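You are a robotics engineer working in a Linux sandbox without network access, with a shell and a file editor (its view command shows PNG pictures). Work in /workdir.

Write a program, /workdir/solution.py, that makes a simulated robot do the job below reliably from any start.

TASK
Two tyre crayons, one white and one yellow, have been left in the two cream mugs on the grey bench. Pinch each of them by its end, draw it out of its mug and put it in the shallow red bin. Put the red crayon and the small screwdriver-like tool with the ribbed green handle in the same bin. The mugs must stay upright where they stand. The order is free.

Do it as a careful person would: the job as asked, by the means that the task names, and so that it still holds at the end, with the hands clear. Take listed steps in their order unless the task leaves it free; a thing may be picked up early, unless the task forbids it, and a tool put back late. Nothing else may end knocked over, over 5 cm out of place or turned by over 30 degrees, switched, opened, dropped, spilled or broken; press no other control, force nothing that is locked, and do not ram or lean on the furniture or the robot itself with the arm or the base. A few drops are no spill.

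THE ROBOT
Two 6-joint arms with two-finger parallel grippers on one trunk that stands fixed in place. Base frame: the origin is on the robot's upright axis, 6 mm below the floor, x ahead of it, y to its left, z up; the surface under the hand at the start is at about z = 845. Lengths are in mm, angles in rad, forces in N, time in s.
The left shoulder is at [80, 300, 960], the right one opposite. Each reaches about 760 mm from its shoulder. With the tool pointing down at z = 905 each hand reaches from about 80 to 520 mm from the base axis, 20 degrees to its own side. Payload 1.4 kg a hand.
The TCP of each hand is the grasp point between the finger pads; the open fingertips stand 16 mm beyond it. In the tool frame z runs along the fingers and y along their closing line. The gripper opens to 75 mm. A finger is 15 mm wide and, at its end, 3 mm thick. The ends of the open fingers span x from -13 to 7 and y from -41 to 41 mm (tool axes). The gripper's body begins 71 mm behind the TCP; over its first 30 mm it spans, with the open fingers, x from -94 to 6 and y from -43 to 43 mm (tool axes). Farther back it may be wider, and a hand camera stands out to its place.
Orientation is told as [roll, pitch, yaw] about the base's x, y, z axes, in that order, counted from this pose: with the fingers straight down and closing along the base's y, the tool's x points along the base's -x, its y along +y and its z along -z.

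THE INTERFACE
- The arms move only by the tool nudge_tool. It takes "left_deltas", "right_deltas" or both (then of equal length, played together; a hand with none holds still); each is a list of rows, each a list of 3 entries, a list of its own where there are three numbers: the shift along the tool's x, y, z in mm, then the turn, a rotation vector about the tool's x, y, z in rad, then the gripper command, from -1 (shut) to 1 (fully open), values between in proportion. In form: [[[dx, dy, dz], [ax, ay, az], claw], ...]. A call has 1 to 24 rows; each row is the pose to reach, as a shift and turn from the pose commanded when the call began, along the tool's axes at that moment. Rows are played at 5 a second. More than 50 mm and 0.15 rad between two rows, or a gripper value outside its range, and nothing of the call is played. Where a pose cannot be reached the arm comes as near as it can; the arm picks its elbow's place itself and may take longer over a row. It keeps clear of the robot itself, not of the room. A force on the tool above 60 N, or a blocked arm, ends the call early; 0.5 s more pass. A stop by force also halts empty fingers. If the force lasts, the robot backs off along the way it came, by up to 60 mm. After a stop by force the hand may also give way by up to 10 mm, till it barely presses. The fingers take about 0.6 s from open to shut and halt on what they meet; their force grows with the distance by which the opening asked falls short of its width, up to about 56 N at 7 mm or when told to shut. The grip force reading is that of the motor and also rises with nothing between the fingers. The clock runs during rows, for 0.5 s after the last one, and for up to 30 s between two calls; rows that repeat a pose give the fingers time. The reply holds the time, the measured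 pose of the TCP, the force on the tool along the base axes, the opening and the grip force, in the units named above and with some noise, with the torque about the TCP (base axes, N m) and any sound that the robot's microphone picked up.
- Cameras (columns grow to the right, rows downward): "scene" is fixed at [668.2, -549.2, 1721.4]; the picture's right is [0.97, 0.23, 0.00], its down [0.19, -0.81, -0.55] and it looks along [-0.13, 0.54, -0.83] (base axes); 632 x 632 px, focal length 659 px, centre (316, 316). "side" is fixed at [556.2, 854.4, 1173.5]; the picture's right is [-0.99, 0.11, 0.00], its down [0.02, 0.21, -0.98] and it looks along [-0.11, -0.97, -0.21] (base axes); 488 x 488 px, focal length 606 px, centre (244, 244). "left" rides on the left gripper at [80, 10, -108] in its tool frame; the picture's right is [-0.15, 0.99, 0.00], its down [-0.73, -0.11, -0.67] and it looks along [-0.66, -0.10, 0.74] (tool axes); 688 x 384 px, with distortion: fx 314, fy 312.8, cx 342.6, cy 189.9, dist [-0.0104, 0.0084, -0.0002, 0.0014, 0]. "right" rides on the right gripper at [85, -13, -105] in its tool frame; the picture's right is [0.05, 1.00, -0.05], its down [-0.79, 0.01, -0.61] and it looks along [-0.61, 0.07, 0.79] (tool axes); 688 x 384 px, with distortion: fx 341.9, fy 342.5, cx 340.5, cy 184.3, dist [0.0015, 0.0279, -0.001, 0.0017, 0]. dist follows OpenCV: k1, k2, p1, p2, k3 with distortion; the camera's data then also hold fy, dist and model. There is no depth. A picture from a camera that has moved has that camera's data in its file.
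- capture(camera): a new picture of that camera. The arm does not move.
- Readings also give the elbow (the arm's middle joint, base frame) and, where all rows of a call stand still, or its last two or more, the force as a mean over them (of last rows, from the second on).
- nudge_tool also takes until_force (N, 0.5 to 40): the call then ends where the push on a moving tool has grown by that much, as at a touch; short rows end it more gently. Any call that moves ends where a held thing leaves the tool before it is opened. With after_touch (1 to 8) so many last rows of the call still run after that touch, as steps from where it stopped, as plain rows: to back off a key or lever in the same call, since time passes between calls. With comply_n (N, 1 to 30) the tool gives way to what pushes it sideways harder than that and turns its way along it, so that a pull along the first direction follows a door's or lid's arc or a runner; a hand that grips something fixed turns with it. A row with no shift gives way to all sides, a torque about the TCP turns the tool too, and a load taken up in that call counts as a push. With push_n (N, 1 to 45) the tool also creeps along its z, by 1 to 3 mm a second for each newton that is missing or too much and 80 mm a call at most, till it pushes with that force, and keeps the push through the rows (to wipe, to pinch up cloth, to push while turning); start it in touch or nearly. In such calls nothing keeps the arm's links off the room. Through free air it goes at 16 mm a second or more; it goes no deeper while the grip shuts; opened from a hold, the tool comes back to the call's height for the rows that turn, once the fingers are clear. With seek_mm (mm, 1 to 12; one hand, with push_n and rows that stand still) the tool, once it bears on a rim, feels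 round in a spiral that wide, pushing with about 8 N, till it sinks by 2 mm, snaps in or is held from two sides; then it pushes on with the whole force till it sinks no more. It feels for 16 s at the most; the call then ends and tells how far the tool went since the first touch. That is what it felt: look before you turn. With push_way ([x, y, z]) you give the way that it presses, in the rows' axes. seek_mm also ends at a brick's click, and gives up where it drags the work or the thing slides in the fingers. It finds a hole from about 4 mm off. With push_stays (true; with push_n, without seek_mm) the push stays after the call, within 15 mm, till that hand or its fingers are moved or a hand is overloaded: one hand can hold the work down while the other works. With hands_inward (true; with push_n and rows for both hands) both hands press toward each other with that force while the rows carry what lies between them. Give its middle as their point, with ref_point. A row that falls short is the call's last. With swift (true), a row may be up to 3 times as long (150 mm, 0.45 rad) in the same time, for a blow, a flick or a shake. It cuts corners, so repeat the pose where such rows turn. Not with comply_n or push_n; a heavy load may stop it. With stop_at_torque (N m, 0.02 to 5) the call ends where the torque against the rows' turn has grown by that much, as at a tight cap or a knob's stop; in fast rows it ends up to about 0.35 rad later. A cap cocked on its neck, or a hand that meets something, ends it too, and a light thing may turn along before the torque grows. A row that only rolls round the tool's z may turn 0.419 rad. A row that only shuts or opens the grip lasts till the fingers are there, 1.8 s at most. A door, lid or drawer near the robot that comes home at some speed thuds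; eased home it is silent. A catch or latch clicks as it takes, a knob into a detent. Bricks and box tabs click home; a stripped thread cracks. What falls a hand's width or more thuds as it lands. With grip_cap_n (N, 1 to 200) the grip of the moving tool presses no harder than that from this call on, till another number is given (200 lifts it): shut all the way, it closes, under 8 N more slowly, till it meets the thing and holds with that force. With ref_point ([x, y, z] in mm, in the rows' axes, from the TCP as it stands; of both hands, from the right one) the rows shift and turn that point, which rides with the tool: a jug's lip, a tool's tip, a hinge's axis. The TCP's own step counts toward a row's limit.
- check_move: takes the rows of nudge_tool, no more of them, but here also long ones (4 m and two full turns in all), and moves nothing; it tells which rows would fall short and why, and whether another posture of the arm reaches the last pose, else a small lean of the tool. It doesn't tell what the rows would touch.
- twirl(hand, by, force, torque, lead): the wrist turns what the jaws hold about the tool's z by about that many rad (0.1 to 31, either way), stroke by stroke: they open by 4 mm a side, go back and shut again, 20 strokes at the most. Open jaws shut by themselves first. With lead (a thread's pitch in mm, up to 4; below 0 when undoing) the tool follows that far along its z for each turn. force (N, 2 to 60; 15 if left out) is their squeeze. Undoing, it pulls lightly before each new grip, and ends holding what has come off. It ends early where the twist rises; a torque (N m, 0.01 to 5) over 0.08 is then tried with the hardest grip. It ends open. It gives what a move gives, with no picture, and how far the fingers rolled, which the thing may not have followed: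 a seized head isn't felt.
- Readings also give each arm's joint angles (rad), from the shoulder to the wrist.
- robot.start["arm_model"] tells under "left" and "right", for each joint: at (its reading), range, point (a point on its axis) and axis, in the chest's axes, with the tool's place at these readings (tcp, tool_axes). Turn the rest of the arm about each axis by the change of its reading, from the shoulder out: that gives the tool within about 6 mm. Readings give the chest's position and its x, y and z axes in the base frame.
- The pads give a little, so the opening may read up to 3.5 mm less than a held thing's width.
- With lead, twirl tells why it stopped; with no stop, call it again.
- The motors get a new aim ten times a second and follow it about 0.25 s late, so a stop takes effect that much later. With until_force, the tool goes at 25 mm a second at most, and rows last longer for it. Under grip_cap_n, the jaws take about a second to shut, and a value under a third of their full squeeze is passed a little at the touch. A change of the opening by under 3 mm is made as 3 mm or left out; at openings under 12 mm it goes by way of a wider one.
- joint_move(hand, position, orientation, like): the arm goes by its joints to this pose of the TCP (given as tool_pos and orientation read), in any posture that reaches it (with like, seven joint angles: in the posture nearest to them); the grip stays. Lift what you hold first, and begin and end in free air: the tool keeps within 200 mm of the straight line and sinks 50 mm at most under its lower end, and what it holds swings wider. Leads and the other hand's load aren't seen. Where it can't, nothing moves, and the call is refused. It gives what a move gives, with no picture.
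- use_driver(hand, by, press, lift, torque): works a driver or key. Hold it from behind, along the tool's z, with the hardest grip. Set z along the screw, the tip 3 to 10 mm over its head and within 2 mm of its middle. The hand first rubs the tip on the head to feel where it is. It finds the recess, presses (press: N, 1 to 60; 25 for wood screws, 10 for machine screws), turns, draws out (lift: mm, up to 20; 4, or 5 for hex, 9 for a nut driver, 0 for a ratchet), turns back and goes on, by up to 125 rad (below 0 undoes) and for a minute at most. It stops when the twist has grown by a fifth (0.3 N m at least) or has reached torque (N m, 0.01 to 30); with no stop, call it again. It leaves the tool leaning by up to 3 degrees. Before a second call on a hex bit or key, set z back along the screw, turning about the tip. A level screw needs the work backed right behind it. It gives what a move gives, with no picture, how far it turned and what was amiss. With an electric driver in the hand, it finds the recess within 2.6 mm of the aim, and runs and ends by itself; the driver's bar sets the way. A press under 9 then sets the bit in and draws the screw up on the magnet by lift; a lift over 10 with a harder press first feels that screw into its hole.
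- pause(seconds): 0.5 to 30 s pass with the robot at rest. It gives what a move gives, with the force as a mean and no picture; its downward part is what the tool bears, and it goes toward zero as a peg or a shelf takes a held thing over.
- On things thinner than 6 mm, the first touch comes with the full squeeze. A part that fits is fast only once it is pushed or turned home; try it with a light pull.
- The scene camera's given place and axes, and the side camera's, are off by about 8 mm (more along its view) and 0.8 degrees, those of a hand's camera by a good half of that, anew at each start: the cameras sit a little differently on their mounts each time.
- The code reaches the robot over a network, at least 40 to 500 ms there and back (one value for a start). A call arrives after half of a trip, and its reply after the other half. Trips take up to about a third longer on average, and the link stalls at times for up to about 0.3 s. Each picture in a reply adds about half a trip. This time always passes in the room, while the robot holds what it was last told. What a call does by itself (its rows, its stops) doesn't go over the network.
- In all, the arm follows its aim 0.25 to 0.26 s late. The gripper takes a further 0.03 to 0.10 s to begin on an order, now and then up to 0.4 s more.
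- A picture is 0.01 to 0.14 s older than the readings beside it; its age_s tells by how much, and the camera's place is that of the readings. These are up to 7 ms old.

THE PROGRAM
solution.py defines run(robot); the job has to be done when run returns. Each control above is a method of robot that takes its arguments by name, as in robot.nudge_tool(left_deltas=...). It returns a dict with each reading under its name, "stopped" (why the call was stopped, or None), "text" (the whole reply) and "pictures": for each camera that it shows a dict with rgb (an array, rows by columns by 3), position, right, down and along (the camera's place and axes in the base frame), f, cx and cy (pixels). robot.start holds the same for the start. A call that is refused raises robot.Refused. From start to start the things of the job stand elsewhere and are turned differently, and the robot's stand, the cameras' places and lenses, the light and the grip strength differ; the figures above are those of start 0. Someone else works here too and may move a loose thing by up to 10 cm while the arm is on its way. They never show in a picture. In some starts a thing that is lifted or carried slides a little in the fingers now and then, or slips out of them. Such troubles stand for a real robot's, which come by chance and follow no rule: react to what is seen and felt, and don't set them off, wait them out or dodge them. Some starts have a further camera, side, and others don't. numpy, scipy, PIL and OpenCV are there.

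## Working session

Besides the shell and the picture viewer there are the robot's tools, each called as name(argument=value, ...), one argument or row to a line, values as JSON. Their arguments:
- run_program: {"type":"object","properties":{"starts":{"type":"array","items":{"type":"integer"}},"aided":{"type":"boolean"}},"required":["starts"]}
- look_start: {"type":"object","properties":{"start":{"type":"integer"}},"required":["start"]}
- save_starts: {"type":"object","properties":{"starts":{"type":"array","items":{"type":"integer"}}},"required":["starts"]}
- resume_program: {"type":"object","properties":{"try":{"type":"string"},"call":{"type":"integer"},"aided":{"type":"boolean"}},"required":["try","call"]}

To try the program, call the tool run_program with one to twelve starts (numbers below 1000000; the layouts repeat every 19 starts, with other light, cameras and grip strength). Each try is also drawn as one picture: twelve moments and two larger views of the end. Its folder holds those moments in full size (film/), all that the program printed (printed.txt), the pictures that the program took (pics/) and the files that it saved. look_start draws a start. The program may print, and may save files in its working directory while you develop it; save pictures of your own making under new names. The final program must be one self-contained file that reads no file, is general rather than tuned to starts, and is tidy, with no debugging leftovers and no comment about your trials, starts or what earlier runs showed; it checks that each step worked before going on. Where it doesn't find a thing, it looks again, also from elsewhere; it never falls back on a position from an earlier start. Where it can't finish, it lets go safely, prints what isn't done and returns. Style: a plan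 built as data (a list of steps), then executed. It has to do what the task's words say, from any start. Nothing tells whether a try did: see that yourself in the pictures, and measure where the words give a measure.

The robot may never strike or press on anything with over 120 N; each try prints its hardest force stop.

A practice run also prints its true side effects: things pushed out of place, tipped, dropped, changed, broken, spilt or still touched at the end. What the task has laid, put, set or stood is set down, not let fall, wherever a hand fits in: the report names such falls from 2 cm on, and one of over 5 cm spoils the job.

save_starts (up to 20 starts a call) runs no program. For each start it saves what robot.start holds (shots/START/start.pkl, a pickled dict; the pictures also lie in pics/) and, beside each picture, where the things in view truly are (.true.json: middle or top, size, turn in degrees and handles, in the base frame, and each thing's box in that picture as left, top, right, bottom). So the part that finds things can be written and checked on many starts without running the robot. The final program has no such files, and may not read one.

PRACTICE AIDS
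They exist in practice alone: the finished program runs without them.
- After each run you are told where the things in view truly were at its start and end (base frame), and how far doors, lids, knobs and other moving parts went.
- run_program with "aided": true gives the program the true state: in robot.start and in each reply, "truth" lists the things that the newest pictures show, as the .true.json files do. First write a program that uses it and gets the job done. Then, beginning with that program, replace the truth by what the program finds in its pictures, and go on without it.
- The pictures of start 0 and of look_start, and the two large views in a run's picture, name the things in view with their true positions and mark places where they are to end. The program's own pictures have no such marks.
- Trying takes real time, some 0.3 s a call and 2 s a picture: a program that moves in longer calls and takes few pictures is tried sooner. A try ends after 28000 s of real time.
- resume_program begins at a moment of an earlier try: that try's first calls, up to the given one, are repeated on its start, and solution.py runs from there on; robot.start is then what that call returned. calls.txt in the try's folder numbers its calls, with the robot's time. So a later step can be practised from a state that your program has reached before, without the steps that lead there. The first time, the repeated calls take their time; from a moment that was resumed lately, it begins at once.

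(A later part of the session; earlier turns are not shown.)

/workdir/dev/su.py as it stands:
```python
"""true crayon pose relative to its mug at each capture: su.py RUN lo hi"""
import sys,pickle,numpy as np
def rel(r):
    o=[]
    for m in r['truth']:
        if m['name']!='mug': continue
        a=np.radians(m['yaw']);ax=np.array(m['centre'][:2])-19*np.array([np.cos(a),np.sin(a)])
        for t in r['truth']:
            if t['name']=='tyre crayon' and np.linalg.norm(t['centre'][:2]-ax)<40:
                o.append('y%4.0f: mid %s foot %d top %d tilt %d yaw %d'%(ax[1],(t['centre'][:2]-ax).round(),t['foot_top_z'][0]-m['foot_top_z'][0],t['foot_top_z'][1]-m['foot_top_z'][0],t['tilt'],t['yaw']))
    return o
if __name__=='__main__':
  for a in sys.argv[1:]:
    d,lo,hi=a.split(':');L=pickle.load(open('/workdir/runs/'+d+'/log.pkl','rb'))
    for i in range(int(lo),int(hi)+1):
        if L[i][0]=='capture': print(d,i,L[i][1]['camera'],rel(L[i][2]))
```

```bash
cd /workdir && ls && ls dev dev/src && wc -l dev/src/*.py && ls -d */ | head; ls runs 2>/dev/null | tail -12
```

```text
dev
fault.txt
pics
runs
shots
solution.py
start0
dev:
003_start13.cams
003_start13.e
003_start4.cams
003_start4.e
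003_start7.cams
003_start7.e
a.png
again.py
base.py
build.sh
bund.py
bund2.py
bund3.py
c1.py
calls.py
cmds.py
col.py
cones.py
ed.py
ends.py
exp2.py
exp3.py
exp4.py
exp5.py
exp6.py
exp7.py
expbase.py
f1.py
f2.py
h3.py
hard.py
hard2.py
kin.py
m0.png
m1.png
m1.py
m2.png
m2.py
m3.png
m3.py
mem.py
mk_swing.py
mont.py
names.py
off.py
p1.py
pic.py
rec.py
replay.py
rows.py
snap.py
snap2.py
src
src_bak1
src_v1
src_v2
src_v3push
su.py
su_plan.py
sut.sh
swings.py
t1.py
t2.py
t3.py
t4.py
t5.py
t6.py
t7.py
t8.py
tr.py
upto.py

dev/src:
10_head.py
20_shapes.py
25_arm.py
30_pictures.py
40_world.py
45_find.py
60_plan.py
70_steps.py
80_run.py
  109 dev/src/10_head.py
  138 dev/src/20_shapes.py
  155 dev/src/25_arm.py
  131 dev/src/30_pictures.py
  265 dev/src/40_world.py
  222 dev/src/45_find.py
  270 dev/src/60_plan.py
  355 dev/src/70_steps.py
   70 dev/src/80_run.py
 1715 total
dev/
pics/
runs/
shots/
start0/
031_start126
032_start133
032_start135
032_start136
032_start137
032_start141
032_start144
032_start145
032_start146
032_start147
032_start152
x024_start108
```

```bash
cd /workdir && cat dev/src/60_plan.py dev/src/70_steps.py
```

```text
# ------------------------------------------------------------------------ choosing poses

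def minimise(cost, *bounds):
    """About the lowest cost within the bounds and its parameters, by differential evolution."""
    random, (low, high) = np.random.default_rng(0), np.transpose(bounds)
    free = np.count_nonzero(high - low)
    trials = random.uniform(low, high, (500 * free, len(bounds)))
    kept = trials[np.argsort(in_batches(cost, trials))[:25 * free]]
    costs = cost(kept)
    for _ in range(10 * free):
        leaders = random.choice(kept[np.argsort(costs)[:len(kept) // 6]], len(kept))
        strides = leaders - kept + random.permutation(kept) - random.permutation(kept)
        trials = np.clip(kept + random.uniform(0.1, 1, (len(kept), 1)) * strides, low, high)
        new = cost(trials)
        kept, costs = np.where((new < costs)[:, None], trials, kept), np.minimum(new, costs)
    return costs.min(), kept[costs.argmin()]


def hand_balls(arm, width):
    """Centres and radii of balls that cover the fingers, open and closed, the gripper body and its camera."""
    finger = Fingers(width).corners(np.array([16.0, 12, 7, 2, -4, -10, -17, -24, -32, -40, -47, -50, -62]))
    closed = Fingers(THINNEST).corners(np.array([16.0, 7, -4]))
    finger = np.vstack([finger, closed, [[1, width / 2 + 1.5, 16], [-80, width / 2 + 22, -49]]])
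    fingers = np.vstack([finger, finger * [1, -1, 1]])
    groups = [(fingers, 0.06 * (16 - fingers[:, 2])),
              (grid([-8, -44, -80], [-44, -15, 15, 44], [-76]), 20),
              (grid([-44], [0], [-115, -170]), 40),
              (np.linspace(arm.camera, [0, 0, -135], 4), 25)]
    return (np.vstack([centres for centres, _ in groups]),
            np.concatenate([np.broadcast_to(radii, len(centres)) for centres, radii in groups]))


def arm_balls(world, hand, postures, width):
    """The same for hand and forearm at the given postures, in the base frame."""
    arm = world.arms[hand]
    centres, radii = hand_balls(arm, width)
    forearm = np.linspace(X, Y, 5) @ arm.joints(postures)
    return (np.concatenate([apply(world.tool(hand, postures), centres), forearm], -2),
            np.append(radii, [55] * 5))


def clutter_gaps(world, centres):
    if world.clutter is None:
        return np.full(centres.shape[:-1], 99.0)
    cells = np.round((centres - [WORK_AREA[0][0], WORK_AREA[1][0], world.bench()]) / CELL).astype(int)
    inside = np.clip(cells, 0, np.array(world.clutter.shape) - 1)
    return world.clutter[tuple(np.moveaxis(inside, -1, 0))] + CELL * norm(cells - inside)


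def wall_gap(world, centres, radii):
    """The least gap between the balls and bin or mugs; the fingers may not straddle a wall."""
    holders, fingers = [thing for thing in world.known() if thing.shape in (BIN, MUG)], radii < 10
    gap = (world.distance(centres[:, ~fingers], holders) - radii[~fingers]).min(1)
    for holder in holders:
        near = norm(centres[:, 0] - world.middle(holder)) < 210
        points = apply(inverse(world.solid(holder)), centres[near][:, fingers])
        either_side = (holder.shape.clearances(points) - radii[fingers]).min(-1).max(0)
        gap[near] = np.minimum(gap[near], either_side)
    return gap


def awkwardness(world, hand, tools, width, rod=None, floor=0.0, margin=0.0):
    """The cost of tool poses for being near the joints' limits or near anything but the rod."""
    postures = world.posture(hand, tools)
    slack = world.arms[hand].slack(postures) - norm((world.tool(hand, postures) - tools)[:, :3, 3]) / 200
    centres, radii = arm_balls(world, hand, postures, width)
    rods = [other for other in world.rods.values() if other in world.known() and other is not rod]
    gap = wall_gap(world, centres, radii) - margin
    rod_gap, clutter_gap, height = ((distances - radii).min(1) for distances in (
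        world.distance(centres, rods), clutter_gaps(world, centres), centres[..., 2] - world.bench()))
    again = sum(np.exp(-((tools - tried)[:, :3, :3]**2).sum((1, 2)) / 0.3) for tried in world.tried)
    return (8 * again + 15 * lack(slack, 0.15) + 1500 * lack(slack, 0.01) + 8 * postures[:, 4]**4
            + 20 * lack(gap, 2.5) + 3 * lack(gap, 4.5) + 0.25 * lack(gap, 12)
            + 20 * lack(height - floor, 1.5) + 0.7 * lack(rod_gap, 2)
            + 0.3 * lack(clutter_gap, 15) + 1.5 * lack(clutter_gap, 0))


def way_out(tool, height):
    """A lift that begins along the pads, so that neither finger sweeps what is between them.

    A tilted hand also backs off, to keep the place in view.
    """
    _, closing, forward = np.moveaxis(tool[..., :3, :3], -1, 0)
    away = unit(Z - forward * ramp(forward[..., 2:], -0.7, -0.45))
    along = unit(away - closing * (away * closing).sum(-1, keepdims=True))
    return min(height, NEAR) * along + max(height - NEAR, 0) * unit(Z - 1.5 * forward)


def way_up(world, hand, tool, lift, pivot=None, wanted=0.0):
    """Tool poses along a lift, pitched up about the pivot as wanted or as the arm's reach needs."""
    arm = world.arms[hand]
    pivot = tool[:3, 3] if pivot is None else pivot
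    axis, angles = unit(np.cross(tool[:3, 3] - arm.base, Z)), np.linspace(-0.5, 1.5, 101)
    ends = shift(lift) @ turn_about(pivot, axis, angles) @ tool
    costs = (lack(arm.slack(world.posture(hand, ends)), min(0.05, norm(lift) / 200))
             + lack(-ends[:, 2, 2], 0.15) + 0.15 * np.abs(angles - wanted))
    angle, shares = angles[costs.argmin()], np.linspace(0, 1, 9)
    return shift(shares[:, None] * lift) @ turn_about(pivot, axis, shares * angle) @ tool


def way_across(world, hand, goal):
    """Postures from the present one to the goal, rising on the way as far as needed."""
    arm, other = world.arms[hand], world.arms[HANDS[hand == "left"]]
    shares = np.linspace(0, 1, 25)[1:, None]
    hump = np.sin(np.pi * shares).clip(0)**0.6 * [0, -1, 0, 0, 0, 0]
    rises = np.arange(0, 0.6, 0.05)
    ways = arm.posture + (goal - arm.posture) * (3 - 2 * shares) * shares**2 + rises[:, None, None] * hump
    centres, radii = arm_balls(world, hand, ways, arm.width)
    for thing in world.known():
        if thing.carrier == hand:
            beads, sizes = thing.shape.beads()
            held = apply(world.tool(hand, ways) @ inverse(world.tool(hand)) @ world.pose(thing), beads)
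            centres, radii = np.concatenate([centres, held], -2), np.append(radii, sizes)
    parked = apply(other.forward(other.posture), grid([-20], [0], [-30, -100, -170]))
    gaps = np.min([world.distance(centres, [thing for thing in world.known() if thing.carrier != hand]),
                   centres[..., 2] - world.bench(), clutter_gaps(world, centres),
                   norm(centres[..., None, :] - parked).min(-1) - 70], 0)
    costs = (lack((gaps - radii).min(-1), 25)**2).mean(1) + 30 * rises + 1e4 * lack(arm.slack(ways).min(1), -0.03)
    return ways[costs.argmin()]


@dataclass
class Pinch:
    cost: float
    hand: str
    opening: float      # how far the fingers are open on the way there
    grip: np.ndarray    # the tool's pose in the rod's frame
    cover: float        # how long a piece of the rod's thick part lies between the pads
    width: float        # how thick the rod is there
    lean: float         # the lean that is left when the hand has stood the rod up


def pad_insets(shape, in_hand, first=0.5):
    """Places along a rod, how far each lies within the pads' edges, and how far to one side."""
    places = np.arange(first, shape.length)
    x, y, z = np.moveaxis(apply(in_hand, places[:, None] * X), -1, 0)
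    insets = np.min([Fingers.edge - x, Fingers.places[-1] - z, z + 9,
                     0.73 * (x - np.interp(z, Fingers.places, Fingers.slant))], 0)
    return places, insets, y


def pad_weights(shape, in_hand):
    """Places along a rod, and how well each lies between the pads."""
    places, insets, _ = pad_insets(shape, in_hand)
    return places, ramp(insets, -1, 4)


def bite(shape, in_hand):
    """How far the rod stands out toward a pad, and how steeply it tapers into the pads from there.

    A steep wedge is squeezed out of the fingers.  The taper allows for a hand that is a little off.
    """
    misses = np.multiply.outer([0, -2.5, 2.5], np.cross(in_hand[..., :3, 0], Y))
    places, insets, aside = pad_insets(shape, shift(misses) @ in_hand, shape.length * 0.6)
    squares = [shape.radius(places + 2)**2 - lack(insets, short)**2 for short in (0, 3)]
    rim, within = (np.where(square > 0, np.sqrt(np.abs(square)) + [aside, -aside], -9).max(-1) for square in squares)
    tapers = np.maximum((rim - within).max(0) / 3, lack(within.mean(0), 3))
    return rim[:, 0].max(0), np.sqrt(np.mean(tapers**2, 0))


def pinched_place(shape, in_hand):
    places, weights = pad_weights(shape, in_hand)
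    return np.average(places, weights=weights + 1e-9)


def stood_up(world, rod, lean):
    """The crayon's pose when it stands in the middle of its mug with that lean."""
    where = world.pose(rod)
    rotation = turn(unit(np.cross(where[:3, 0], Z)), np.arccos(min(where[2, 0], 1)) - lean)
    foot = spot(world.pose(rod.carrier), np.multiply.outer(MUG.floor + CRAYON.rest * lean, Z))
    return pose(rotation @ where[:3, :3], foot)


def choose_pinch(world, rod, hands, to_stand_up=False):
    """The best way to pinch the rod where it is: by its end in a mug, or else near its middle."""
    shape, where, standing = rod.shape, world.pose(rod), rod.carrier in world.mugs
    margin = 1.5 * (standing and not to_stand_up)

    def grips(trials):
        place, spin, slant, depth, skew, _ = np.moveaxis(trials, -1, 0)
        rotation = turn(X, spin) @ turn(Z, skew) @ turn(Y, -np.pi / 2 - slant) @ turn(Z, roll)
        return pose(rotation, place[..., None] * X) @ shift(-depth[..., None] * Z + X)

    def covers(grip):
        places, weights = pad_weights(shape, inverse(grip))
        return weights @ (places < shape.body), weights @ (places >= shape.body)

    def cost(trials):
        tools, (thick, thin) = where @ grips(trials), covers(grips(trials))
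        place, _, slant, depth, skew, lean = trials.T
        passed = [tools, shift(way_out(tools, NEAR)) @ tools]
        if to_stand_up:
            bulge, taper = bite(shape, inverse(grips(trials)))
            costs = (100 * taper**2 + 20 * lack(opening / 2 - bulge, 3.5) + 0.5 * lack(thick + thin, 20)
                     + 2 * lack(thick + thin, 8) + 20 * skew**2 + 45 * lean)
            passed.append(stood_up(world, rod, lean) @ grips(trials))
        elif standing:
            costs = 1.5 * lack(thick + 0.3 * thin, 20) + 12 * np.abs(slant - 1.15)
        else:
            costs = 0.02 * (place - 0.55 * shape.body)**2 + 2.5 * lack(-depth, -8) + 4 * (slant - np.pi / 2)**2
        return (costs + 15 * tools[:, 2, 1]**2 + 200 * lack(-tools[:, 2, 2], 0.35)
                + np.max([awkwardness(world, hand, poses, opening, rod, margin=margin) for poses in passed], 0))

    wide, square = 2 * shape.rest + APPROACH, [(0, 0), (0, 0)]
    if to_stand_up:
        ranges = [(opening, [places, (-3.5, 3.5), (0, 1.7), (2, 15), (-0.45, 0.45), (0, 0.33)])
                  for opening, places in ((wide - 4, (100, 114)), (wide - 4, (88, 100)), (wide - 10, (104, 116)))]
    elif standing:
        ranges = [(wide, [(88, 114), (-3.5, 3.5), (-0.3, 1.5), (2, 13)] + square)]
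    else:
        ranges = [(wide, [(15, shape.body - 12), (-0.9, 0.9), (0.5, 2.65), (6, 15)] + square)]
    options = []
    for hand, roll, (opening, bounds) in itertools.product(hands, [0] if margin else [0, np.pi], ranges):
        value, best = minimise(cost, *bounds)
        places, weights = pad_weights(shape, inverse(grips(best)))
        options.append(Pinch(value + 10 * hands.index(hand), hand, opening, grips(best), covers(grips(best))[0],
                             2 * np.max(shape.radius(places) * (weights > 0)), best[-1]))
        options[-1].p = np.append(best, bite(shape, inverse(grips(best))))  #DEV
        if options[-1].cost < 10:
            break
    return min(options, key=lambda option: option.cost)


@dataclass
class Laying:
    cost: float
    site: Thing         # the bin, or a free place of its size
    tools: np.ndarray   # tool poses in the site's frame, from the first touch to letting go
    swing: float        # how far the rod turns between the pads meanwhile


def choose_laying(world, rod, site):
    """The best way to lay the held rod down flat: one end touches, then the other follows."""
    shape, hand, where = rod.shape, rod.carrier, world.pose(site)
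    in_hand = inverse(world.tool(hand)) @ world.pose(rod)
    pinched = X * pinched_place(shape, in_hand)
    upside_down = np.pi * (in_hand[2, 2] > 0)
    beads, radii = shape.beads()
    laid = [thing for thing in world.known() if thing.carrier is site]

    def poses(trials, share):
        x, y, yaw, bank, pitch, kept, height = np.moveaxis(trials, -1, 0)
        slope = np.clip(pitch, -kept, kept)
        final = pose(turn(Z, yaw) @ turn(Y, slope) @ turn(X, bank + upside_down)) @ shift(-shape.length / 2 * X)
        lowest = (apply(final, beads)[..., 2] - radii).min(-1)
        final = shift(np.stack([x, y, BIN.floor + height - lowest], -1)) @ final
        foot, swing = np.where((pitch > 0)[..., None], beads[-1], beads[0]), (pitch - slope) * np.cos(upside_down)
        first, now = (final @ turn_about(foot, Y, angle) for angle in (swing, (1 - share) * swing))
        return shift(spot(now - first, pinched)) @ first @ inverse(in_hand), now, np.abs(swing), norm(foot - pinched)

    def cost(trials):
        first, (last, final, swing, lever) = poses(trials, 0)[0], poses(trials, 1)
        points = apply(final, beads)
        room = (BIN.room(apply(inverse(world.scale(site)), points)) - radii).min(1)
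        apart = (world.distance(apply(where, points), laid) - radii).min(1)
        fall = spot(final, 1.1 * shape.middle)[:, 2] - BIN.floor - shape.rest
        binding = lack(0.8 * np.cos(trials[:, 4]), np.abs(np.tan(trials[:, 3])))    # banked pads jam the rod
        return (fall + 0.15 * lack(-fall, -10)**2 + 8 * lack(room, 4) + 1.5 * lack(room, 8) + 1.5 * lack(apart, 2)
                + (3 * (swing > 0) + (14 + 40 * binding) * swing) * (1 + lack(lever, 28)) + 3 * trials[:, 3]**2
                + 0.15 * (BIN.width - np.abs(points[..., 1]).min(1)) + 300 * lack(-last[:, 2, 2], 0.25)
                + np.maximum(awkwardness(world, hand, where @ first, 2 * shape.rest, rod, BIN.floor),
                             awkwardness(world, hand, where @ last, 2 * shape.rest + RELEASE, rod, BIN.floor)))

    value, best = min((minimise(cost, (-25, 25), (-38, 38), (yaw - 0.9, yaw + 0.9), (-0.95, 0.95), (-1, 1),
                                (0.05, 0.3), (0, 16)) for yaw in (0, np.pi)), key=lambda result: result[0])
    tools, _, swing, _ = poses(best, np.linspace(0, 1, 9))
    print("   laying cost %.0f swing %.0f fall %.0f" % (value, 57.3 * swing, spot(poses(best, 1)[1], 1.1 * shape.middle)[2] - 3 - shape.rest), best.round(2))  #DEV
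    return Laying(value, site, tools, swing)
< truncated lines 269-300 >
...arm.rest))


def travel(world, hand, posture, opening=None):
    """Moves one arm through the free air, with the other out of its way."""
    park(world, set(HANDS) - {hand})
    holding = any(thing.carrier == hand for thing in world.known())
    world.arms[hand].follow(way_across(world, hand, posture), opening=None if holding else opening)


def nearer_first(world, thing):
    return sorted(HANDS, key=lambda hand: norm(world.middle(thing) - world.arms[hand].base))


def view_from(world, hand, point, place, tilt=0.0, aside=0.0):
    """Looks at a point, with the tool tilted about so far and the point at that place in its frame."""
    heading = turn(Z, np.arctan2(*(point - world.arms[hand].base)[1::-1]) + aside)
    tilts, opening = np.arange(0, 1.5, 0.05), 40
    tools = pose(heading @ turn(Y, -tilts) @ TOOL_DOWN, point) @ inverse(shift(place))
    best = np.argmin(awkwardness(world, hand, tools, opening, margin=15) + 10 * np.abs(tilts - tilt))
    print("   view", hand, place, "tilt %.2f awk %.0f" % (tilts[best], awkwardness(world, hand, tools, opening, margin=15)[best]))  #DEV
    travel(world, hand, world.posture(hand, tools[best]), opening)
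    return look(world, hand)


def outlooks(world):
    """Pictures of the bench from ever more places."""
    park(world)
    yield look(world, "scene")
    for hand, arm in world.arms.items():
        for posture in arm.outlooks:
            travel(world, hand, posture, 3)
            yield look(world, hand)


def seek(world, thing):
    """Looks round until the thing is seen on the bench; tells whether it was."""
    return any(picture in thing.views or discover(world, picture, thing) for picture in outlooks(world))


def watch(world, hand, thing, planned, limit=14, doubt=1.5, must_show=True):
    """Looks from the hand and makes sure that the thing is still about where it was."""
    ground = thing.carrier or thing
    world.belief.loosen(ground, [doubt, doubt, 0, 0, 0, 0.015 * (ground.shape is not MUG)])
    picture = look(world, hand)
    print("   watch", thing.name, {t.name[:7]: round(float(v), 2) for t, v in picture.shares.items() if v is not None}, (spot(world.pose(thing) - planned, thing.shape.middle)).round(1))  #DEV
    seen = picture in ground.views or picture in thing.views
    if must_show and not seen and (ground in picture.missing or look(world, "scene") not in ground.views):
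        raise Trouble(f"the {ground.name} is not to be seen where it was")
    if apart(thing.shape, planned, world.pose(thing)) > limit:
        raise Trouble(f"the {thing.name} has moved")
    return picture


def close_in(world, hand, thing, tool, opening=None, check=lambda picture: None):
    """Brings the tool down to a pose given in the thing's frame, looking on the way."""
    planned, arm = world.pose(thing), world.arms[hand]
    lying = isinstance(thing.shape, Rod) and thing.carrier is None

    def above(height):
        goal = world.pose(thing) @ tool
        steeper = min(0.85 - np.arccos(-goal[2, 2]), 0) if opening and height > NEAR else 0
        return way_up(world, hand, goal, way_out(goal, height) if opening else height * Z, None, steeper)[-1]

    world.tried.append(planned @ tool)
    travel(world, hand, world.posture(hand, above(HOVER)), opening)
    check(watch(world, hand, thing, planned))
    for height in (NEAR, NEAR / 3, 0, 0) if thing.carrier else (NEAR, 0):
        if norm((world.tool(hand) - above(height))[:3, 3]) > 4:
            glide(world, hand, straight(world.tool(hand), above(height)), 5 + height / 5)
        watch(world, hand, thing, planned, must_show=not lying)
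        arm.settle(world.posture(hand, above(height)), 1 + height / 15)
    leeway = 8 if opening else [16, 16, 24]     # a held rod may come to rest on another one
    if norm((world.tool(hand) - above(0))[:3, 3] / leeway) > 1:
        raise Trouble(f"the {hand} hand does not get down to the {thing.name}")


def take(world, rod, pinch, force):
    """Closes the fingers on the rod, and opens them again if they meet something else or nothing."""
    T = world.pose(rod) @ pinch.grip  #DEV
    print("   pinch", rod.name, pinch.hand, "cost %.0f cover %.0f tilt %.0f bank %.0f" % (pinch.cost, pinch.cover, 57.3 * np.arccos(-T[2, 2]), 57.3 * np.arcsin(T[2, 1])), pinch.p.round(2))  #DEV
    if pinch.cost > 120:
        raise Trouble(f"no hand can get at the {rod.name}")
    arm = world.arms[pinch.hand]
    close_in(world, pinch.hand, rod, pinch.grip, pinch.opening)
    arm.grip(0, force)
    print("   width", arm.width, "expected %.1f" % pinch.width)  #DEV
    if not THINNEST < arm.width < pinch.width + 3:
        arm.grip(pinch.opening)
        raise Trouble(f"the fingers did not close on the {rod.name}")
    world.tried.clear()


def feel(world, rod):
    """Makes sure that the rod is between the fingers."""
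    if not THINNEST < world.arms[rod.carrier].width < 2 * rod.shape.rest + 4:
        world.forget(rod)
        raise Trouble(f"the {rod.name} is not in the fingers")


def set_in_middle(world, rod):
    """Takes a crayon by the little that sticks out and stands it in the middle of its mug."""
    mug = rod.carrier
    pinch = choose_pinch(world, rod, nearer_first(world, mug), to_stand_up=True)
    hand, arm = pinch.hand, world.arms[pinch.hand]
    take(world, rod, pinch, FIRM / 2)
    grip, upright = inverse(world.pose(rod)) @ world.tool(hand), stood_up(world, rod, pinch.lean)
    last = way_up(world, hand, upright @ grip, 6 * Z, upright[:3, 3])[-1]
    tools = straight(shift(6 * Z) @ world.pose(rod), last @ inverse(grip)) @ grip
    width, stand = arm.width, world.pose(mug)
    world.forget(rod)
    for part in np.array_split(tools, 4):
        glide(world, hand, part, 5)
        watch(world, hand, mug, stand, 6, 6)
        if abs(arm.width - width) > 2.5:
            raise Trouble(f"the {rod.name} has shifted in the fingers")
    glide(world, hand, straight(last, shift(-5.5 * Z) @ last), 3)
    arm.settle(world.posture(hand, shift(-5.5 * Z) @ last), 2)
    print("   width", arm.width)  #DEV
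    world.capture(hand)  #DEV
    arm.grip(2 * CRAYON.rest + APPROACH)
    rise(world, hand)


def let_go(world, rod, laying):
    """Lowers the rod's raised end as far as it will turn, opens the fingers and takes them away."""
    hand, arm = rod.carrier, world.arms[rod.carrier]
    feel(world, rod)
    world.tried.clear()
    world.forget(rod)
    if laying.swing:
        tools = world.pose(laying.site) @ laying.tools
        with suppress(Trouble):
            arm.grip(0, LIGHT)
            for part in np.array_split(tools[1:], 3):
                glide(world, hand, part, 6)
                if (world.tool(hand) - part[-1])[2, 3] > 14:
                    print("   JAM", (world.tool(hand) - tools[-1])[2, 3].round())  #DEV
                    break
            else:
                arm.settle(world.posture(hand, tools[-1]), 3)
        print("   width", arm.width)  #DEV
        world.capture(hand)  #DEV
    arm.grip(2 * rod.shape.rest + RELEASE)
    rise(world, hand)


def search_mug(world, mug, rod):
    """Looks into the mug from several sides; tells whether the crayon is in it."""
    mug.views = {}
    if not seek(world, mug):
        return False
    for view in (((-30, 0, 170), 0.2, -0.5), ((-30, 0, 170), 0.2, 0.5), ((15, 0, 70), 0.7, 0)):
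        view_from(world, nearer_first(world, mug)[0], spot(world.pose(mug), MUG.height * Z), *view)
    if len(mug.views) < 3:
        raise Trouble("a mug is not to be seen where it was")
    find_handle(world, mug)
    merit, where = find_in_mug(mug, rod)
    print("   in mug", rod.name, "merit %.0f lean %.0f" % (merit, 57.3 * np.arccos(where[2, 0])), "foot r %.0f" % norm(where[:2, 3]), len(mug.views))  #DEV
    if merit < 14:
        return False
    sway = 0.01 if where[2, 0] > 0.999 else 0.05
    world.put(rod, mug, world.pose(mug) @ where, [0.7, 1.2, 1.2, 0, sway, sway], CRAYON.body)
    for picture in list(mug.views):
        world.fit(picture)
    print("   EST", (spot(world.pose(rod), 57.5 * X) - world.pose(mug)[:3, 3])[:2].round(), "yaw %.0f" % (57.3 * np.arctan2(*world.pose(rod)[1::-1, 0])), "@%.0f" % world.pose(mug)[1, 3])  #DEV
    return True


def bin_views(world):
    """Pictures of the bin from ever more places."""
    if seek(world, world.bin):
        yield list(world.bin.views)[-1]
        for hand, aside in itertools.product(nearer_first(world, world.bin), (-0.4, 0.4)):
            yield view_from(world, hand, world.middle(world.bin), (-60, 0, 170), 0, aside)


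def search_bin(world, rod):
    """Tells whether the rod is in the bin, and notes where the others there lie now."""
    laid = [thing for thing in world.known() if thing.carrier is world.bin]
    for picture in bin_views(world):
        if picture in world.bin.views:
            laid = [other for other in laid if not find_in_bin(world, picture, other)]
            if find_in_bin(world, picture, rod):
                return True
    return False


# -------------------------------------------------------------------------------- steps

def get_ready(world):
    """Takes both hands up and back."""
    for arm in world.arms.values():
        arm.follow(arm.backward(shift(np.linspace(0 * Z, 90 * Z, 9)) @ arm.forward(arm.posture)))
        arm.follow(np.linspace(arm.posture, arm.rest, 12))
        arm.anchor()


def find_fingers(world):
    """Learns how each hand's camera sits, from the fingers at ever wider openings."""
    for hand, arm in world.arms.items():
        for posture in (arm.rest, *arm.outlooks):
            travel(world, hand, posture)
            world.belief.reset((hand, "mount"), world.ARM_ERRORS["mount"])
            pictures = []
            for opening in (14, 40, 72):
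                arm.grip(opening)
                pictures.append(world.capture(hand))
            print("   fingers", hand, np.array([p.trust or 0 for p in pictures]), world.belief.get((hand, "mount"))[:3])  #DEV
            if all(picture.trust for picture in pictures):
                break


def survey(world):
    """Finds what stands and lies on the bench, and learns the arms' errors from it."""
    wanted, pictures = [thing for thing in world.things if thing.name not in IN_MUGS], []
    for picture in outlooks(world):
        pictures.append(picture)
        for thing in wanted:
            if thing.base is None and discover(world, picture, thing) and thing.shape is not MUG:
                check_ends(world, thing)
    for mug in world.mugs:
        if mug.views:
            find_handle(world, mug)
    world.clutter = map_clutter(world, pictures)
    if world.bin.base is None:
        raise Trouble("the red bin was not found")


def locate(world, rod):
    """Finds the rod as it is now: in a mug, on the bench or in the bin."""
    if rod.name in IN_MUGS:
        world.forget(rod)
        mugs = sorted(world.mugs, key=lambda mug: -find_in_mug(mug, rod)[0])
        if any(search_mug(world, mug, rod) for mug in mugs):
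            return
    if not seek(world, rod) and not search_bin(world, rod):
        raise Trouble(f"the {rod.name} was not found")


def stand_up(world, rod):
    """Stands the crayon up in its mug if too little of its end sticks out for a firm pinch."""
    mug = rod.carrier
    for _ in range(4):
        if mug is None:
            return
        pinch = choose_pinch(world, rod, nearer_first(world, mug)[:1])
        central = norm((spot(world.pose(rod), CRAYON.length * X) - world.middle(mug))[:2]) < 12
        if central or pinch.cover > 10 and pinch.cost < 30:
            return
        set_in_middle(world, rod)
        if not search_mug(world, mug, rod):
            raise Trouble(f"the {rod.name} is not to be seen in its mug")


def grasp(world, rod):
    pinch = choose_pinch(world, rod, nearer_first(world, rod))
    take(world, rod, pinch, FIRM)
    held = inverse(world.tool(pinch.hand)) @ world.pose(rod)
    place = pinched_place(rod.shape, held)
    centred = pose(frame(unit(held[:3, 0] * (X + Z)), Y), spot(held, place * X) * (X + Z)) @ shift(-place * X)
    world.put(rod, pinch.hand, world.tool(pinch.hand) @ centred, [2, 0.3, 1.5, 0, 0.03, 0.01], place)
    feel(world, rod)


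def lift(world, rod):
    """Draws the rod straight up, out of the middle of its mug if it stands in one."""
    hand, butt = rod.carrier, world.pose(rod)[:3, 3]
    mugs = [mug for mug in world.mugs if mug in world.known() and norm((world.middle(mug) - butt)[:2]) < MUG.lip]
    if mugs:
        way = spot(world.pose(mugs[0]), (MUG.height + 25) * Z) - butt
        glide(world, hand, way_up(world, hand, world.tool(hand), way, butt), 12)
    else:
        rise(world, hand)
    feel(world, rod)


def lay(world, rod):
    """Lays the rod down in the bin and lets it go there."""
    hand = rod.carrier
    arm, in_hand = world.arms[hand], inverse(world.tool(hand)) @ world.pose(rod)

    def check_hold(picture):
        feel(world, rod)
        print("   HELD", spot(world.pose(rod), rod.shape.length / 2 * X).round())  #DEV
        world.belief.loosen(rod, [4, 0, 1, 0, 0.04, 0])
        share = world.match(picture, rod)
        print("   held", share, world.belief.get(rod), arm.width)  #DEV
        if apart(rod.shape, world.tool(hand) @ in_hand, world.pose(rod)) > 7:
            raise Trouble(f"the {rod.name} has shifted in the fingers")

    laying = choose_laying(world, rod, world.bin)
    if laying.cost > 150:
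        set_aside(world, rod)
        raise Trouble(f"the {hand} hand cannot lay the {rod.name} in the bin as it holds it")
    close_in(world, hand, world.bin, laying.tools[0], check=check_hold)
    let_go(world, rod, laying)


def set_aside(world, rod):
    """Lays the held rod on a free part of the bench, where the hand nearer to the bin gets at it."""
    hand, others = rod.carrier, [thing for thing in world.known() if thing is not rod]
    places = grid(np.arange(420, 540, 20), np.arange(-240, 241, 20), [world.bench() + 10])
    patches = places[:, None] + grid([-50, 0, 50], [-50, 0, 50], [0])
    room = np.minimum(world.distance(patches, others), clutter_gaps(world, patches)).min(1)
    wanted = [420, np.copysign(60, world.middle(world.bin)[1]), 0]
    place = places[np.argmax(room - 0.1 * norm(places * (X + Y) - wanted))] * (X + Y)
    sites = [Thing("free place", BIN, "grey", None, pose(turn(Z, yaw), place)) for yaw in (0, np.pi / 2)]
    laying = min((choose_laying(world, rod, site) for site in sites), key=lambda option: option.cost)
    way_down = way_up(world, hand, world.pose(laying.site) @ laying.tools[0], HOVER * Z)[::-1]
    travel(world, hand, world.posture(hand, way_down[0]))
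    glide(world, hand, way_down)
    let_go(world, rod, laying)


def confirm(world, rod):
    if not search_bin(world, rod):
        raise Trouble(f"the {rod.name} is not to be seen in the bin")


def review(world):
    """Makes sure that both mugs still stand."""
    if not all(seek(world, mug) for mug in world.mugs):
        raise Trouble("a mug is not to be seen standing on the bench")
```

```bash
cd /workdir && for r in 133 137; do echo == $r; G='laying|JAM|rediscov|ASTRAY|EXC|!!!|^[ 0-9]+[a-z_]+:' python3 dev/tr.py 032_start$r | cut -c1-190 | head -40; done; ls runs/032_start133; cat fault.txt | head -5
```

```text
== 133
62 laying cost 39 swing 20 fall 14 [20.37 -2.12 3.86 0.64 -0.63 0.29 0 ]
79 ASTRAY stopped in row 6 (left hand): the held thing left the tool; the commanded pose is now the measured one []
86 rediscovered right mug in scene [599 182 894]
154 laying cost 68 swing 33 fall 15 [-24.97 -2.05 -0.82 0.77 -0.88 0.3 0 ]
191 ASTRAY stopped in row 8 (right hand): the held thing left the tool; the commanded pose is now the measured one []
192 lift: the right arm was stopped: stopped in row 8 (right hand): the held thing left the tool; the commanded pose is now the measured one
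209 laying cost 35 swing 0 fall 13 [-8.73 20.84 3.36 -0.67 0 0.11 12.5 ]
241 laying cost 54 swing 15 fall 15 [ 5.99 -1.93 3.93 0.66 -0.56 0.3 0 ]
== 137
114 laying cost 31 swing 24 fall 11 [-14.91 -1.4 0.65 0.53 -0.64 0.23 0 ]
162 laying cost 29 swing 34 fall 9 [16.75 -2.03 3.86 -0.4 -0.76 0.17 0.06]
174 ASTRAY stopped in row 7 (right hand): the held thing left the tool; the commanded pose is now the measured one []
190 laying cost 46 swing 22 fall 10 [6.41 3.34 0.69 0.08 0.62 0.23 0.02]
231 laying cost 35 swing 0 fall 10 [ 8.98 24.31 0.23 0.6 0.25 0.3 0 ]
calls.txt
fault.txt
film
film.png
log.pkl
notes.txt
ov_021.jpg
ov_023.jpg
ov_025.jpg
ov_027.jpg
ov_030.jpg
ov_032.jpg
ov_034.jpg
ov_036.jpg
ov_038.jpg
ov_040.jpg
ov_042.jpg
ov_044.jpg
ov_046.jpg
ov_049.jpg
ov_051.jpg
ov_057.jpg
ov_065.jpg
ov_067.jpg
ov_073.jpg
ov_086.jpg
ov_087.jpg
ov_089.jpg
ov_091.jpg
ov_093.jpg
ov_095.jpg
ov_097.jpg
ov_100.jpg
ov_104.jpg
ov_110.jpg
ov_118.jpg
ov_120.jpg
ov_122.jpg
ov_124.jpg
ov_130.jpg
ov_132.jpg
ov_134.jpg
ov_136.jpg
ov_138.jpg
ov_140.jpg
ov_142.jpg
ov_149.jpg
ov_152.jpg
ov_156.jpg
ov_158.jpg
ov_160.jpg
ov_174.jpg
ov_175.jpg
ov_177.jpg
ov_179.jpg
ov_184.jpg
ov_197.jpg
ov_199.jpg
ov_201.jpg
ov_207.jpg
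ov_211.jpg
ov_212.jpg
ov_214.jpg
ov_218.jpg
ov_225.jpg
ov_226.jpg
ov_229.jpg
ov_231.jpg
ov_234.jpg
ov_243.jpg
ov_245.jpg
ov_250.jpg
ov_264.jpg
ov_265.jpg
ov_266.jpg
pics
printed.txt
solution.py
```

```bash
cd /workdir && cat dev/src/10_head.py dev/src/80_run.py; sed -n 1,34p dev/src/70_steps.py
```

```text
"""Clear three tyre crayons and a valve core driver into the red bin.

The outlines of the things and of the fingers are fitted to every picture, which
tells where the things are and how far the arms' readings are off.  The job itself
is the list of steps that make_plan builds and run executes.

Units are mm, rad and N.  A pose is a 4 x 4 matrix; most functions also take stacks.
"""
import itertools
from collections import Counter
from contextlib import suppress
from dataclasses import dataclass, field

import cv2
import numpy as np
from scipy import ndimage
from scipy.spatial.transform import Rotation

HANDS = ("left", "right")
IN_MUGS = ("white crayon", "yellow crayon")
ON_BENCH = ("green tool", "red crayon")
X, Y, Z = np.eye(3)
TOOL_DOWN = np.diag([-1.0, 1.0, -1.0])
WORK_AREA = ((220, 900), (-620, 660))   # x and y range of the bench that is searched
START_HEIGHT = 47.0                     # about how far over the bench the hands start
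CELL = 10                               # size of a cell in the map of other things
HOVER, NEAR = 70.0, 22.0                # how high over its goal a hand stops to look
FIRM, LIGHT = 22.0, 2.0                 # squeeze to carry a thing, and to let it turn between the pads
APPROACH = 12.0                         # how much wider than a rod the fingers come to it, given the room
THINNEST = 5.5                          # fingers that close farther than this hold no rod
RELEASE = 8.0                           # how far the fingers open to let a thing go
ATTEMPTS = 9                            # how often the steps for one thing may fail


class Trouble(Exception):
    """A step did not work out as planned."""


# ----------------------------------------------------------------------------- geometry

def pose(rotation=np.eye(3), position=(0, 0, 0)):
    rotation, position = np.asarray(rotation, float), np.asarray(position, float)
    result = np.zeros(np.broadcast_shapes(rotation.shape[:-2], position.shape[:-1]) + (4, 4))
    result[..., :3, :3], result[..., :3, 3], result[..., 3, 3] = rotation, position, 1
    return result


def shift(vector):
    return pose(position=vector)


def turn(axis, angle):
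    """Rotation matrices about a unit axis."""
    vector = np.asarray(angle, float)[..., None] * axis
    return Rotation.from_rotvec(vector.reshape(-1, 3)).as_matrix().reshape(vector.shape + (3,))


def turn_about(point, axis, angle):
    return shift(point) @ pose(turn(axis, angle)) @ shift(-point)


def twist(vector):
    """The pose made of a shift and a rotation vector."""
    return pose(turn(vector[..., 3:], 1), vector[..., :3])


def frame(x_axis, y_axis):
    return np.stack(np.broadcast_arrays(x_axis, y_axis, np.cross(x_axis, y_axis)), -1)


def apply(transform, points):
    """Transforms points of shape (..., n, 3)."""
    return points @ np.swapaxes(transform[..., :3, :3], -1, -2) + transform[..., None, :3, 3]


def spot(transform, point):
    """Transforms one point."""
    return apply(transform, np.asarray(point, float)[..., None, :])[..., 0, :]


def norm(vectors):
    return np.sqrt(np.einsum("...i,...i", vectors, vectors))


def unit(vectors):
    return vectors / np.maximum(norm(vectors), 1e-9)[..., None]


def ramp(value, low, high):
    return np.clip((value - low) / (high - low), 0, 1)


def lack(value, wanted):
    return np.maximum(wanted - value, 0)


def grid(*ranges):
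    """All combinations of the given values, one to a row."""
    return np.stack(np.meshgrid(*ranges, indexing="ij"), -1).reshape(-1, len(ranges)).astype(float)


def in_batches(function, rows, size=500):
    """Applies a function to a long stack piece by piece, to save memory."""
    return np.concatenate([function(rows[first:first + size]) for first in range(0, len(rows), size)])


inverse = np.linalg.inv


# --------------------------------------------------------------------------------- plan

@dataclass
class Step:
    action: object
    rod: Thing = None
    vital: bool = False     # whether nothing else can be done without it

    def carry_out(self, world):
        if self.rod is None:
            self.action(world)
        elif self.rod.carrier is not world.bin:
            self.action(world, self.rod)


def make_plan(world):
    plan = [Step(get_ready), Step(find_fingers), Step(survey, vital=True)]
    for name in IN_MUGS:
        plan += [Step(action, world.rods[name]) for action in (locate, stand_up, grasp, lift, lay, confirm)]
    for name in ON_BENCH:
        plan += [Step(action, world.rods[name]) for action in (locate, grasp, lift, lay, confirm)]
    return plan + [Step(review), Step(park)]


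def back_off(world):
    """Takes a hand that is down among the things up again, open unless it carries a rod."""
    for rod in world.rods.values():
        if rod.carrier in HANDS:
            world.arms[rod.carrier].read(world.robot.pause(seconds=0.5))
            with suppress(Trouble):
                feel(world, rod)
    for hand, arm in world.arms.items():
        if not any(thing.carrier == hand for thing in world.known()) and arm.opening == 0:
            arm.grip(2 * CRAYON.rest + APPROACH)
        if world.tool(hand)[2, 3] < world.bench() + 135:
            rise(world, hand)


def execute(world, plan):
    """Carries out the steps in order; after a mishap, those for that rod begin again unless it is still held."""
    mishaps = (Trouble, world.robot.Refused, ValueError, cv2.error)
    index, failures = 0, Counter()
    while index < len(plan):
        step = plan[index]
        try:
            step.carry_out(world)
            index += 1
        except mishaps as mishap:
            print(f"{step.action.__name__}: {mishap}")
            if not isinstance(mishap, Trouble): import traceback; print("   EXC", traceback.format_exc())  #DEV
            own = [place for place, other in enumerate(plan) if other is step or step.rod and other.rod is step.rod]
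            failures[own[0]] += 1
            with suppress(*mishaps):
                back_off(world)
            held = step.rod and step.rod.carrier in HANDS
            if failures[own[0]] < ATTEMPTS:
                index = index if held else own[0]
                continue
            index = len(plan) if step.vital else own[-1] + 1
            if held:
                with suppress(*mishaps):
                    set_aside(world, step.rod)


def run(robot):
    world = World(robot, {hand: Arm(robot, hand) for hand in HANDS})
    execute(world, make_plan(world))
    for rod in world.rods.values():
        if rod.carrier is not world.bin:
            print(f"Not done: the {rod.name} is not in the bin.")
# -------------------------------------------------------------------------------- moves

def straight(first, last):
    """Poses on the straight way from one to the other."""
    step = inverse(first) @ last
    vector = np.append(step[:3, 3], Rotation.from_matrix(step[:3, :3]).as_rotvec())
    return first @ twist(np.linspace(0, 1, 9)[1:, None] * vector)


def apart(shape, first, second):
    """How far a shape at one pose is from itself at another."""
    return norm(apply(first - second, np.vstack(shape.parts))).max()


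def glide(world, hand, tools, pace=9.0):
    world.arms[hand].follow(world.posture(hand, tools), pace)


def rise(world, hand):
    """Takes the fingers up off what is between them."""
    tool = world.tool(hand)
    near, far = (way_up(world, hand, tool, way_out(tool, height)) for height in (NEAR, HOVER))
    glide(world, hand, np.concatenate([near, straight(near[-1], far[-1])]), 12)


def park(world, hands=HANDS):
    for hand in hands:
        arm = world.arms[hand]
        if norm(arm.posture - arm.rest) > 0.1:
            arm.follow(way_across(world, hand, arm.rest))


def travel(world, hand, posture, opening=None):
    """Moves one arm through the free air, with the other out of its way."""
```

```bash
cd /workdir && python3 dev/tr.py 032_start133 60 90 | cut -c1-200; echo; python3 dev/tr.py 032_start137 160 182 | cut -c1-200; cat runs/032_start133/fault.txt | head
```

```text
60 settle 3 [-1.1 -0.2 1.2] [-0.3 0.2 0.3] [ 2 -6 -6 3 2 3]
61 width 15.6 expected 16.2
62 laying cost 39 swing 20 fall 14 [20.37 -2.12 3.86 0.64 -0.63 0.29 0 ]
65 watch red bin {red bin: 0.67, left mu: 0.89} [-2 0.9 -0.5]
65 HELD true-est [-2 3 -1]
65 held 0.9090909090909091 [0.81 0.06 0.23 0 0.02 0 ] 15.6
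67 watch red bin {red bin: 0.97, left mu: 0.84} [-0.7 3.2 -0.9]
71 settle 4 [4.9 5 5.3] [-0.2 -0 1.7] [-1 -1 -7 -2 -1 -0]
73 watch red bin {red bin: 1.0, left mu: 0.8} [-1.1 3 -0.9]
77 settle 4 [-0.9 -0.4 -0.2] [-0.3 0.7 0.3] [-0 5 2 11 3 -4]
79 ASTRAY stopped in row 6 (left hand): the held thing left the tool; the commanded pose is now the measured one []
80 width 14.4
86 rediscovered right mug in scene [599 182 894]
86 in bin white crayon scene merit 0.73 [12 -1 18]
87 view right (-30, 0, 170) tilt 0.85 awk 1
89 view right (-30, 0, 170) tilt 0.85 awk 0

160 settle 3 [ 0.3 -0.1 1.3] [-0.1 -0.3 -0.1] [ 3 -7 7 -4 -2 0]
161 width 16.0 expected 16.2
162 laying cost 29 swing 34 fall 9 [16.75 -2.03 3.86 -0.4 -0.76 0.17 0.06]
164 watch red bin {red bin: 0.89, right m: 0.86, red cra: 1.0} [-0.4 1.1 -0.1]
164 HELD true-est [-5 -1 4]
164 held 0.9259259259259259 [0.6 0.08 0.67 0 0.01 0 ] 16.0
166 watch red bin {red bin: 0.92, right m: 0.72, red cra: 1.0} [-0.6 0.1 -0.1]
168 settle 2 [ 2.4 -1.2 1.9] [0.4 0.3 2.2] [ -2 6 -3 -10 2 -5]
170 watch red bin {red bin: 0.89, right m: 0.68, red cra: 1.0} [-0.7 -0.9 -0.2]
171 settle 1 [ 1.2 -0.8 -3.2] [ 0.7 -0.4 -0.5] [ -5 -1 7 -13 -8 -1]
174 ASTRAY stopped in row 7 (right hand): the held thing left the tool; the commanded pose is now the measured one []
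175 width 0.0
180 in bin white crayon scene merit 0.74 [-24 -7 21]
180 in bin yellow crayon scene merit 0.73 [12 -5 21]
181 pinch green tool right cost 0 cover 15 tilt 3 bank -0 [37.45 0 1.51 7.59 0 0 -9 12 ]
[('RLIMIT_AS', (-1, -1)), ('RLIMIT_CPU', (-1, -1)), ('RLIMIT_DATA', (-1, -1)), ('RLIMIT_FSIZE', (-1, -1))]
21 rss 130 cpu 1
23 rss 130 cpu 4
25 rss 137 cpu 4
27 rss 144 cpu 4
30 rss 150 cpu 4
32 rss 159 cpu 5
34 rss 166 cpu 5
36 rss 201 cpu 6
38 rss 201 cpu 7
```

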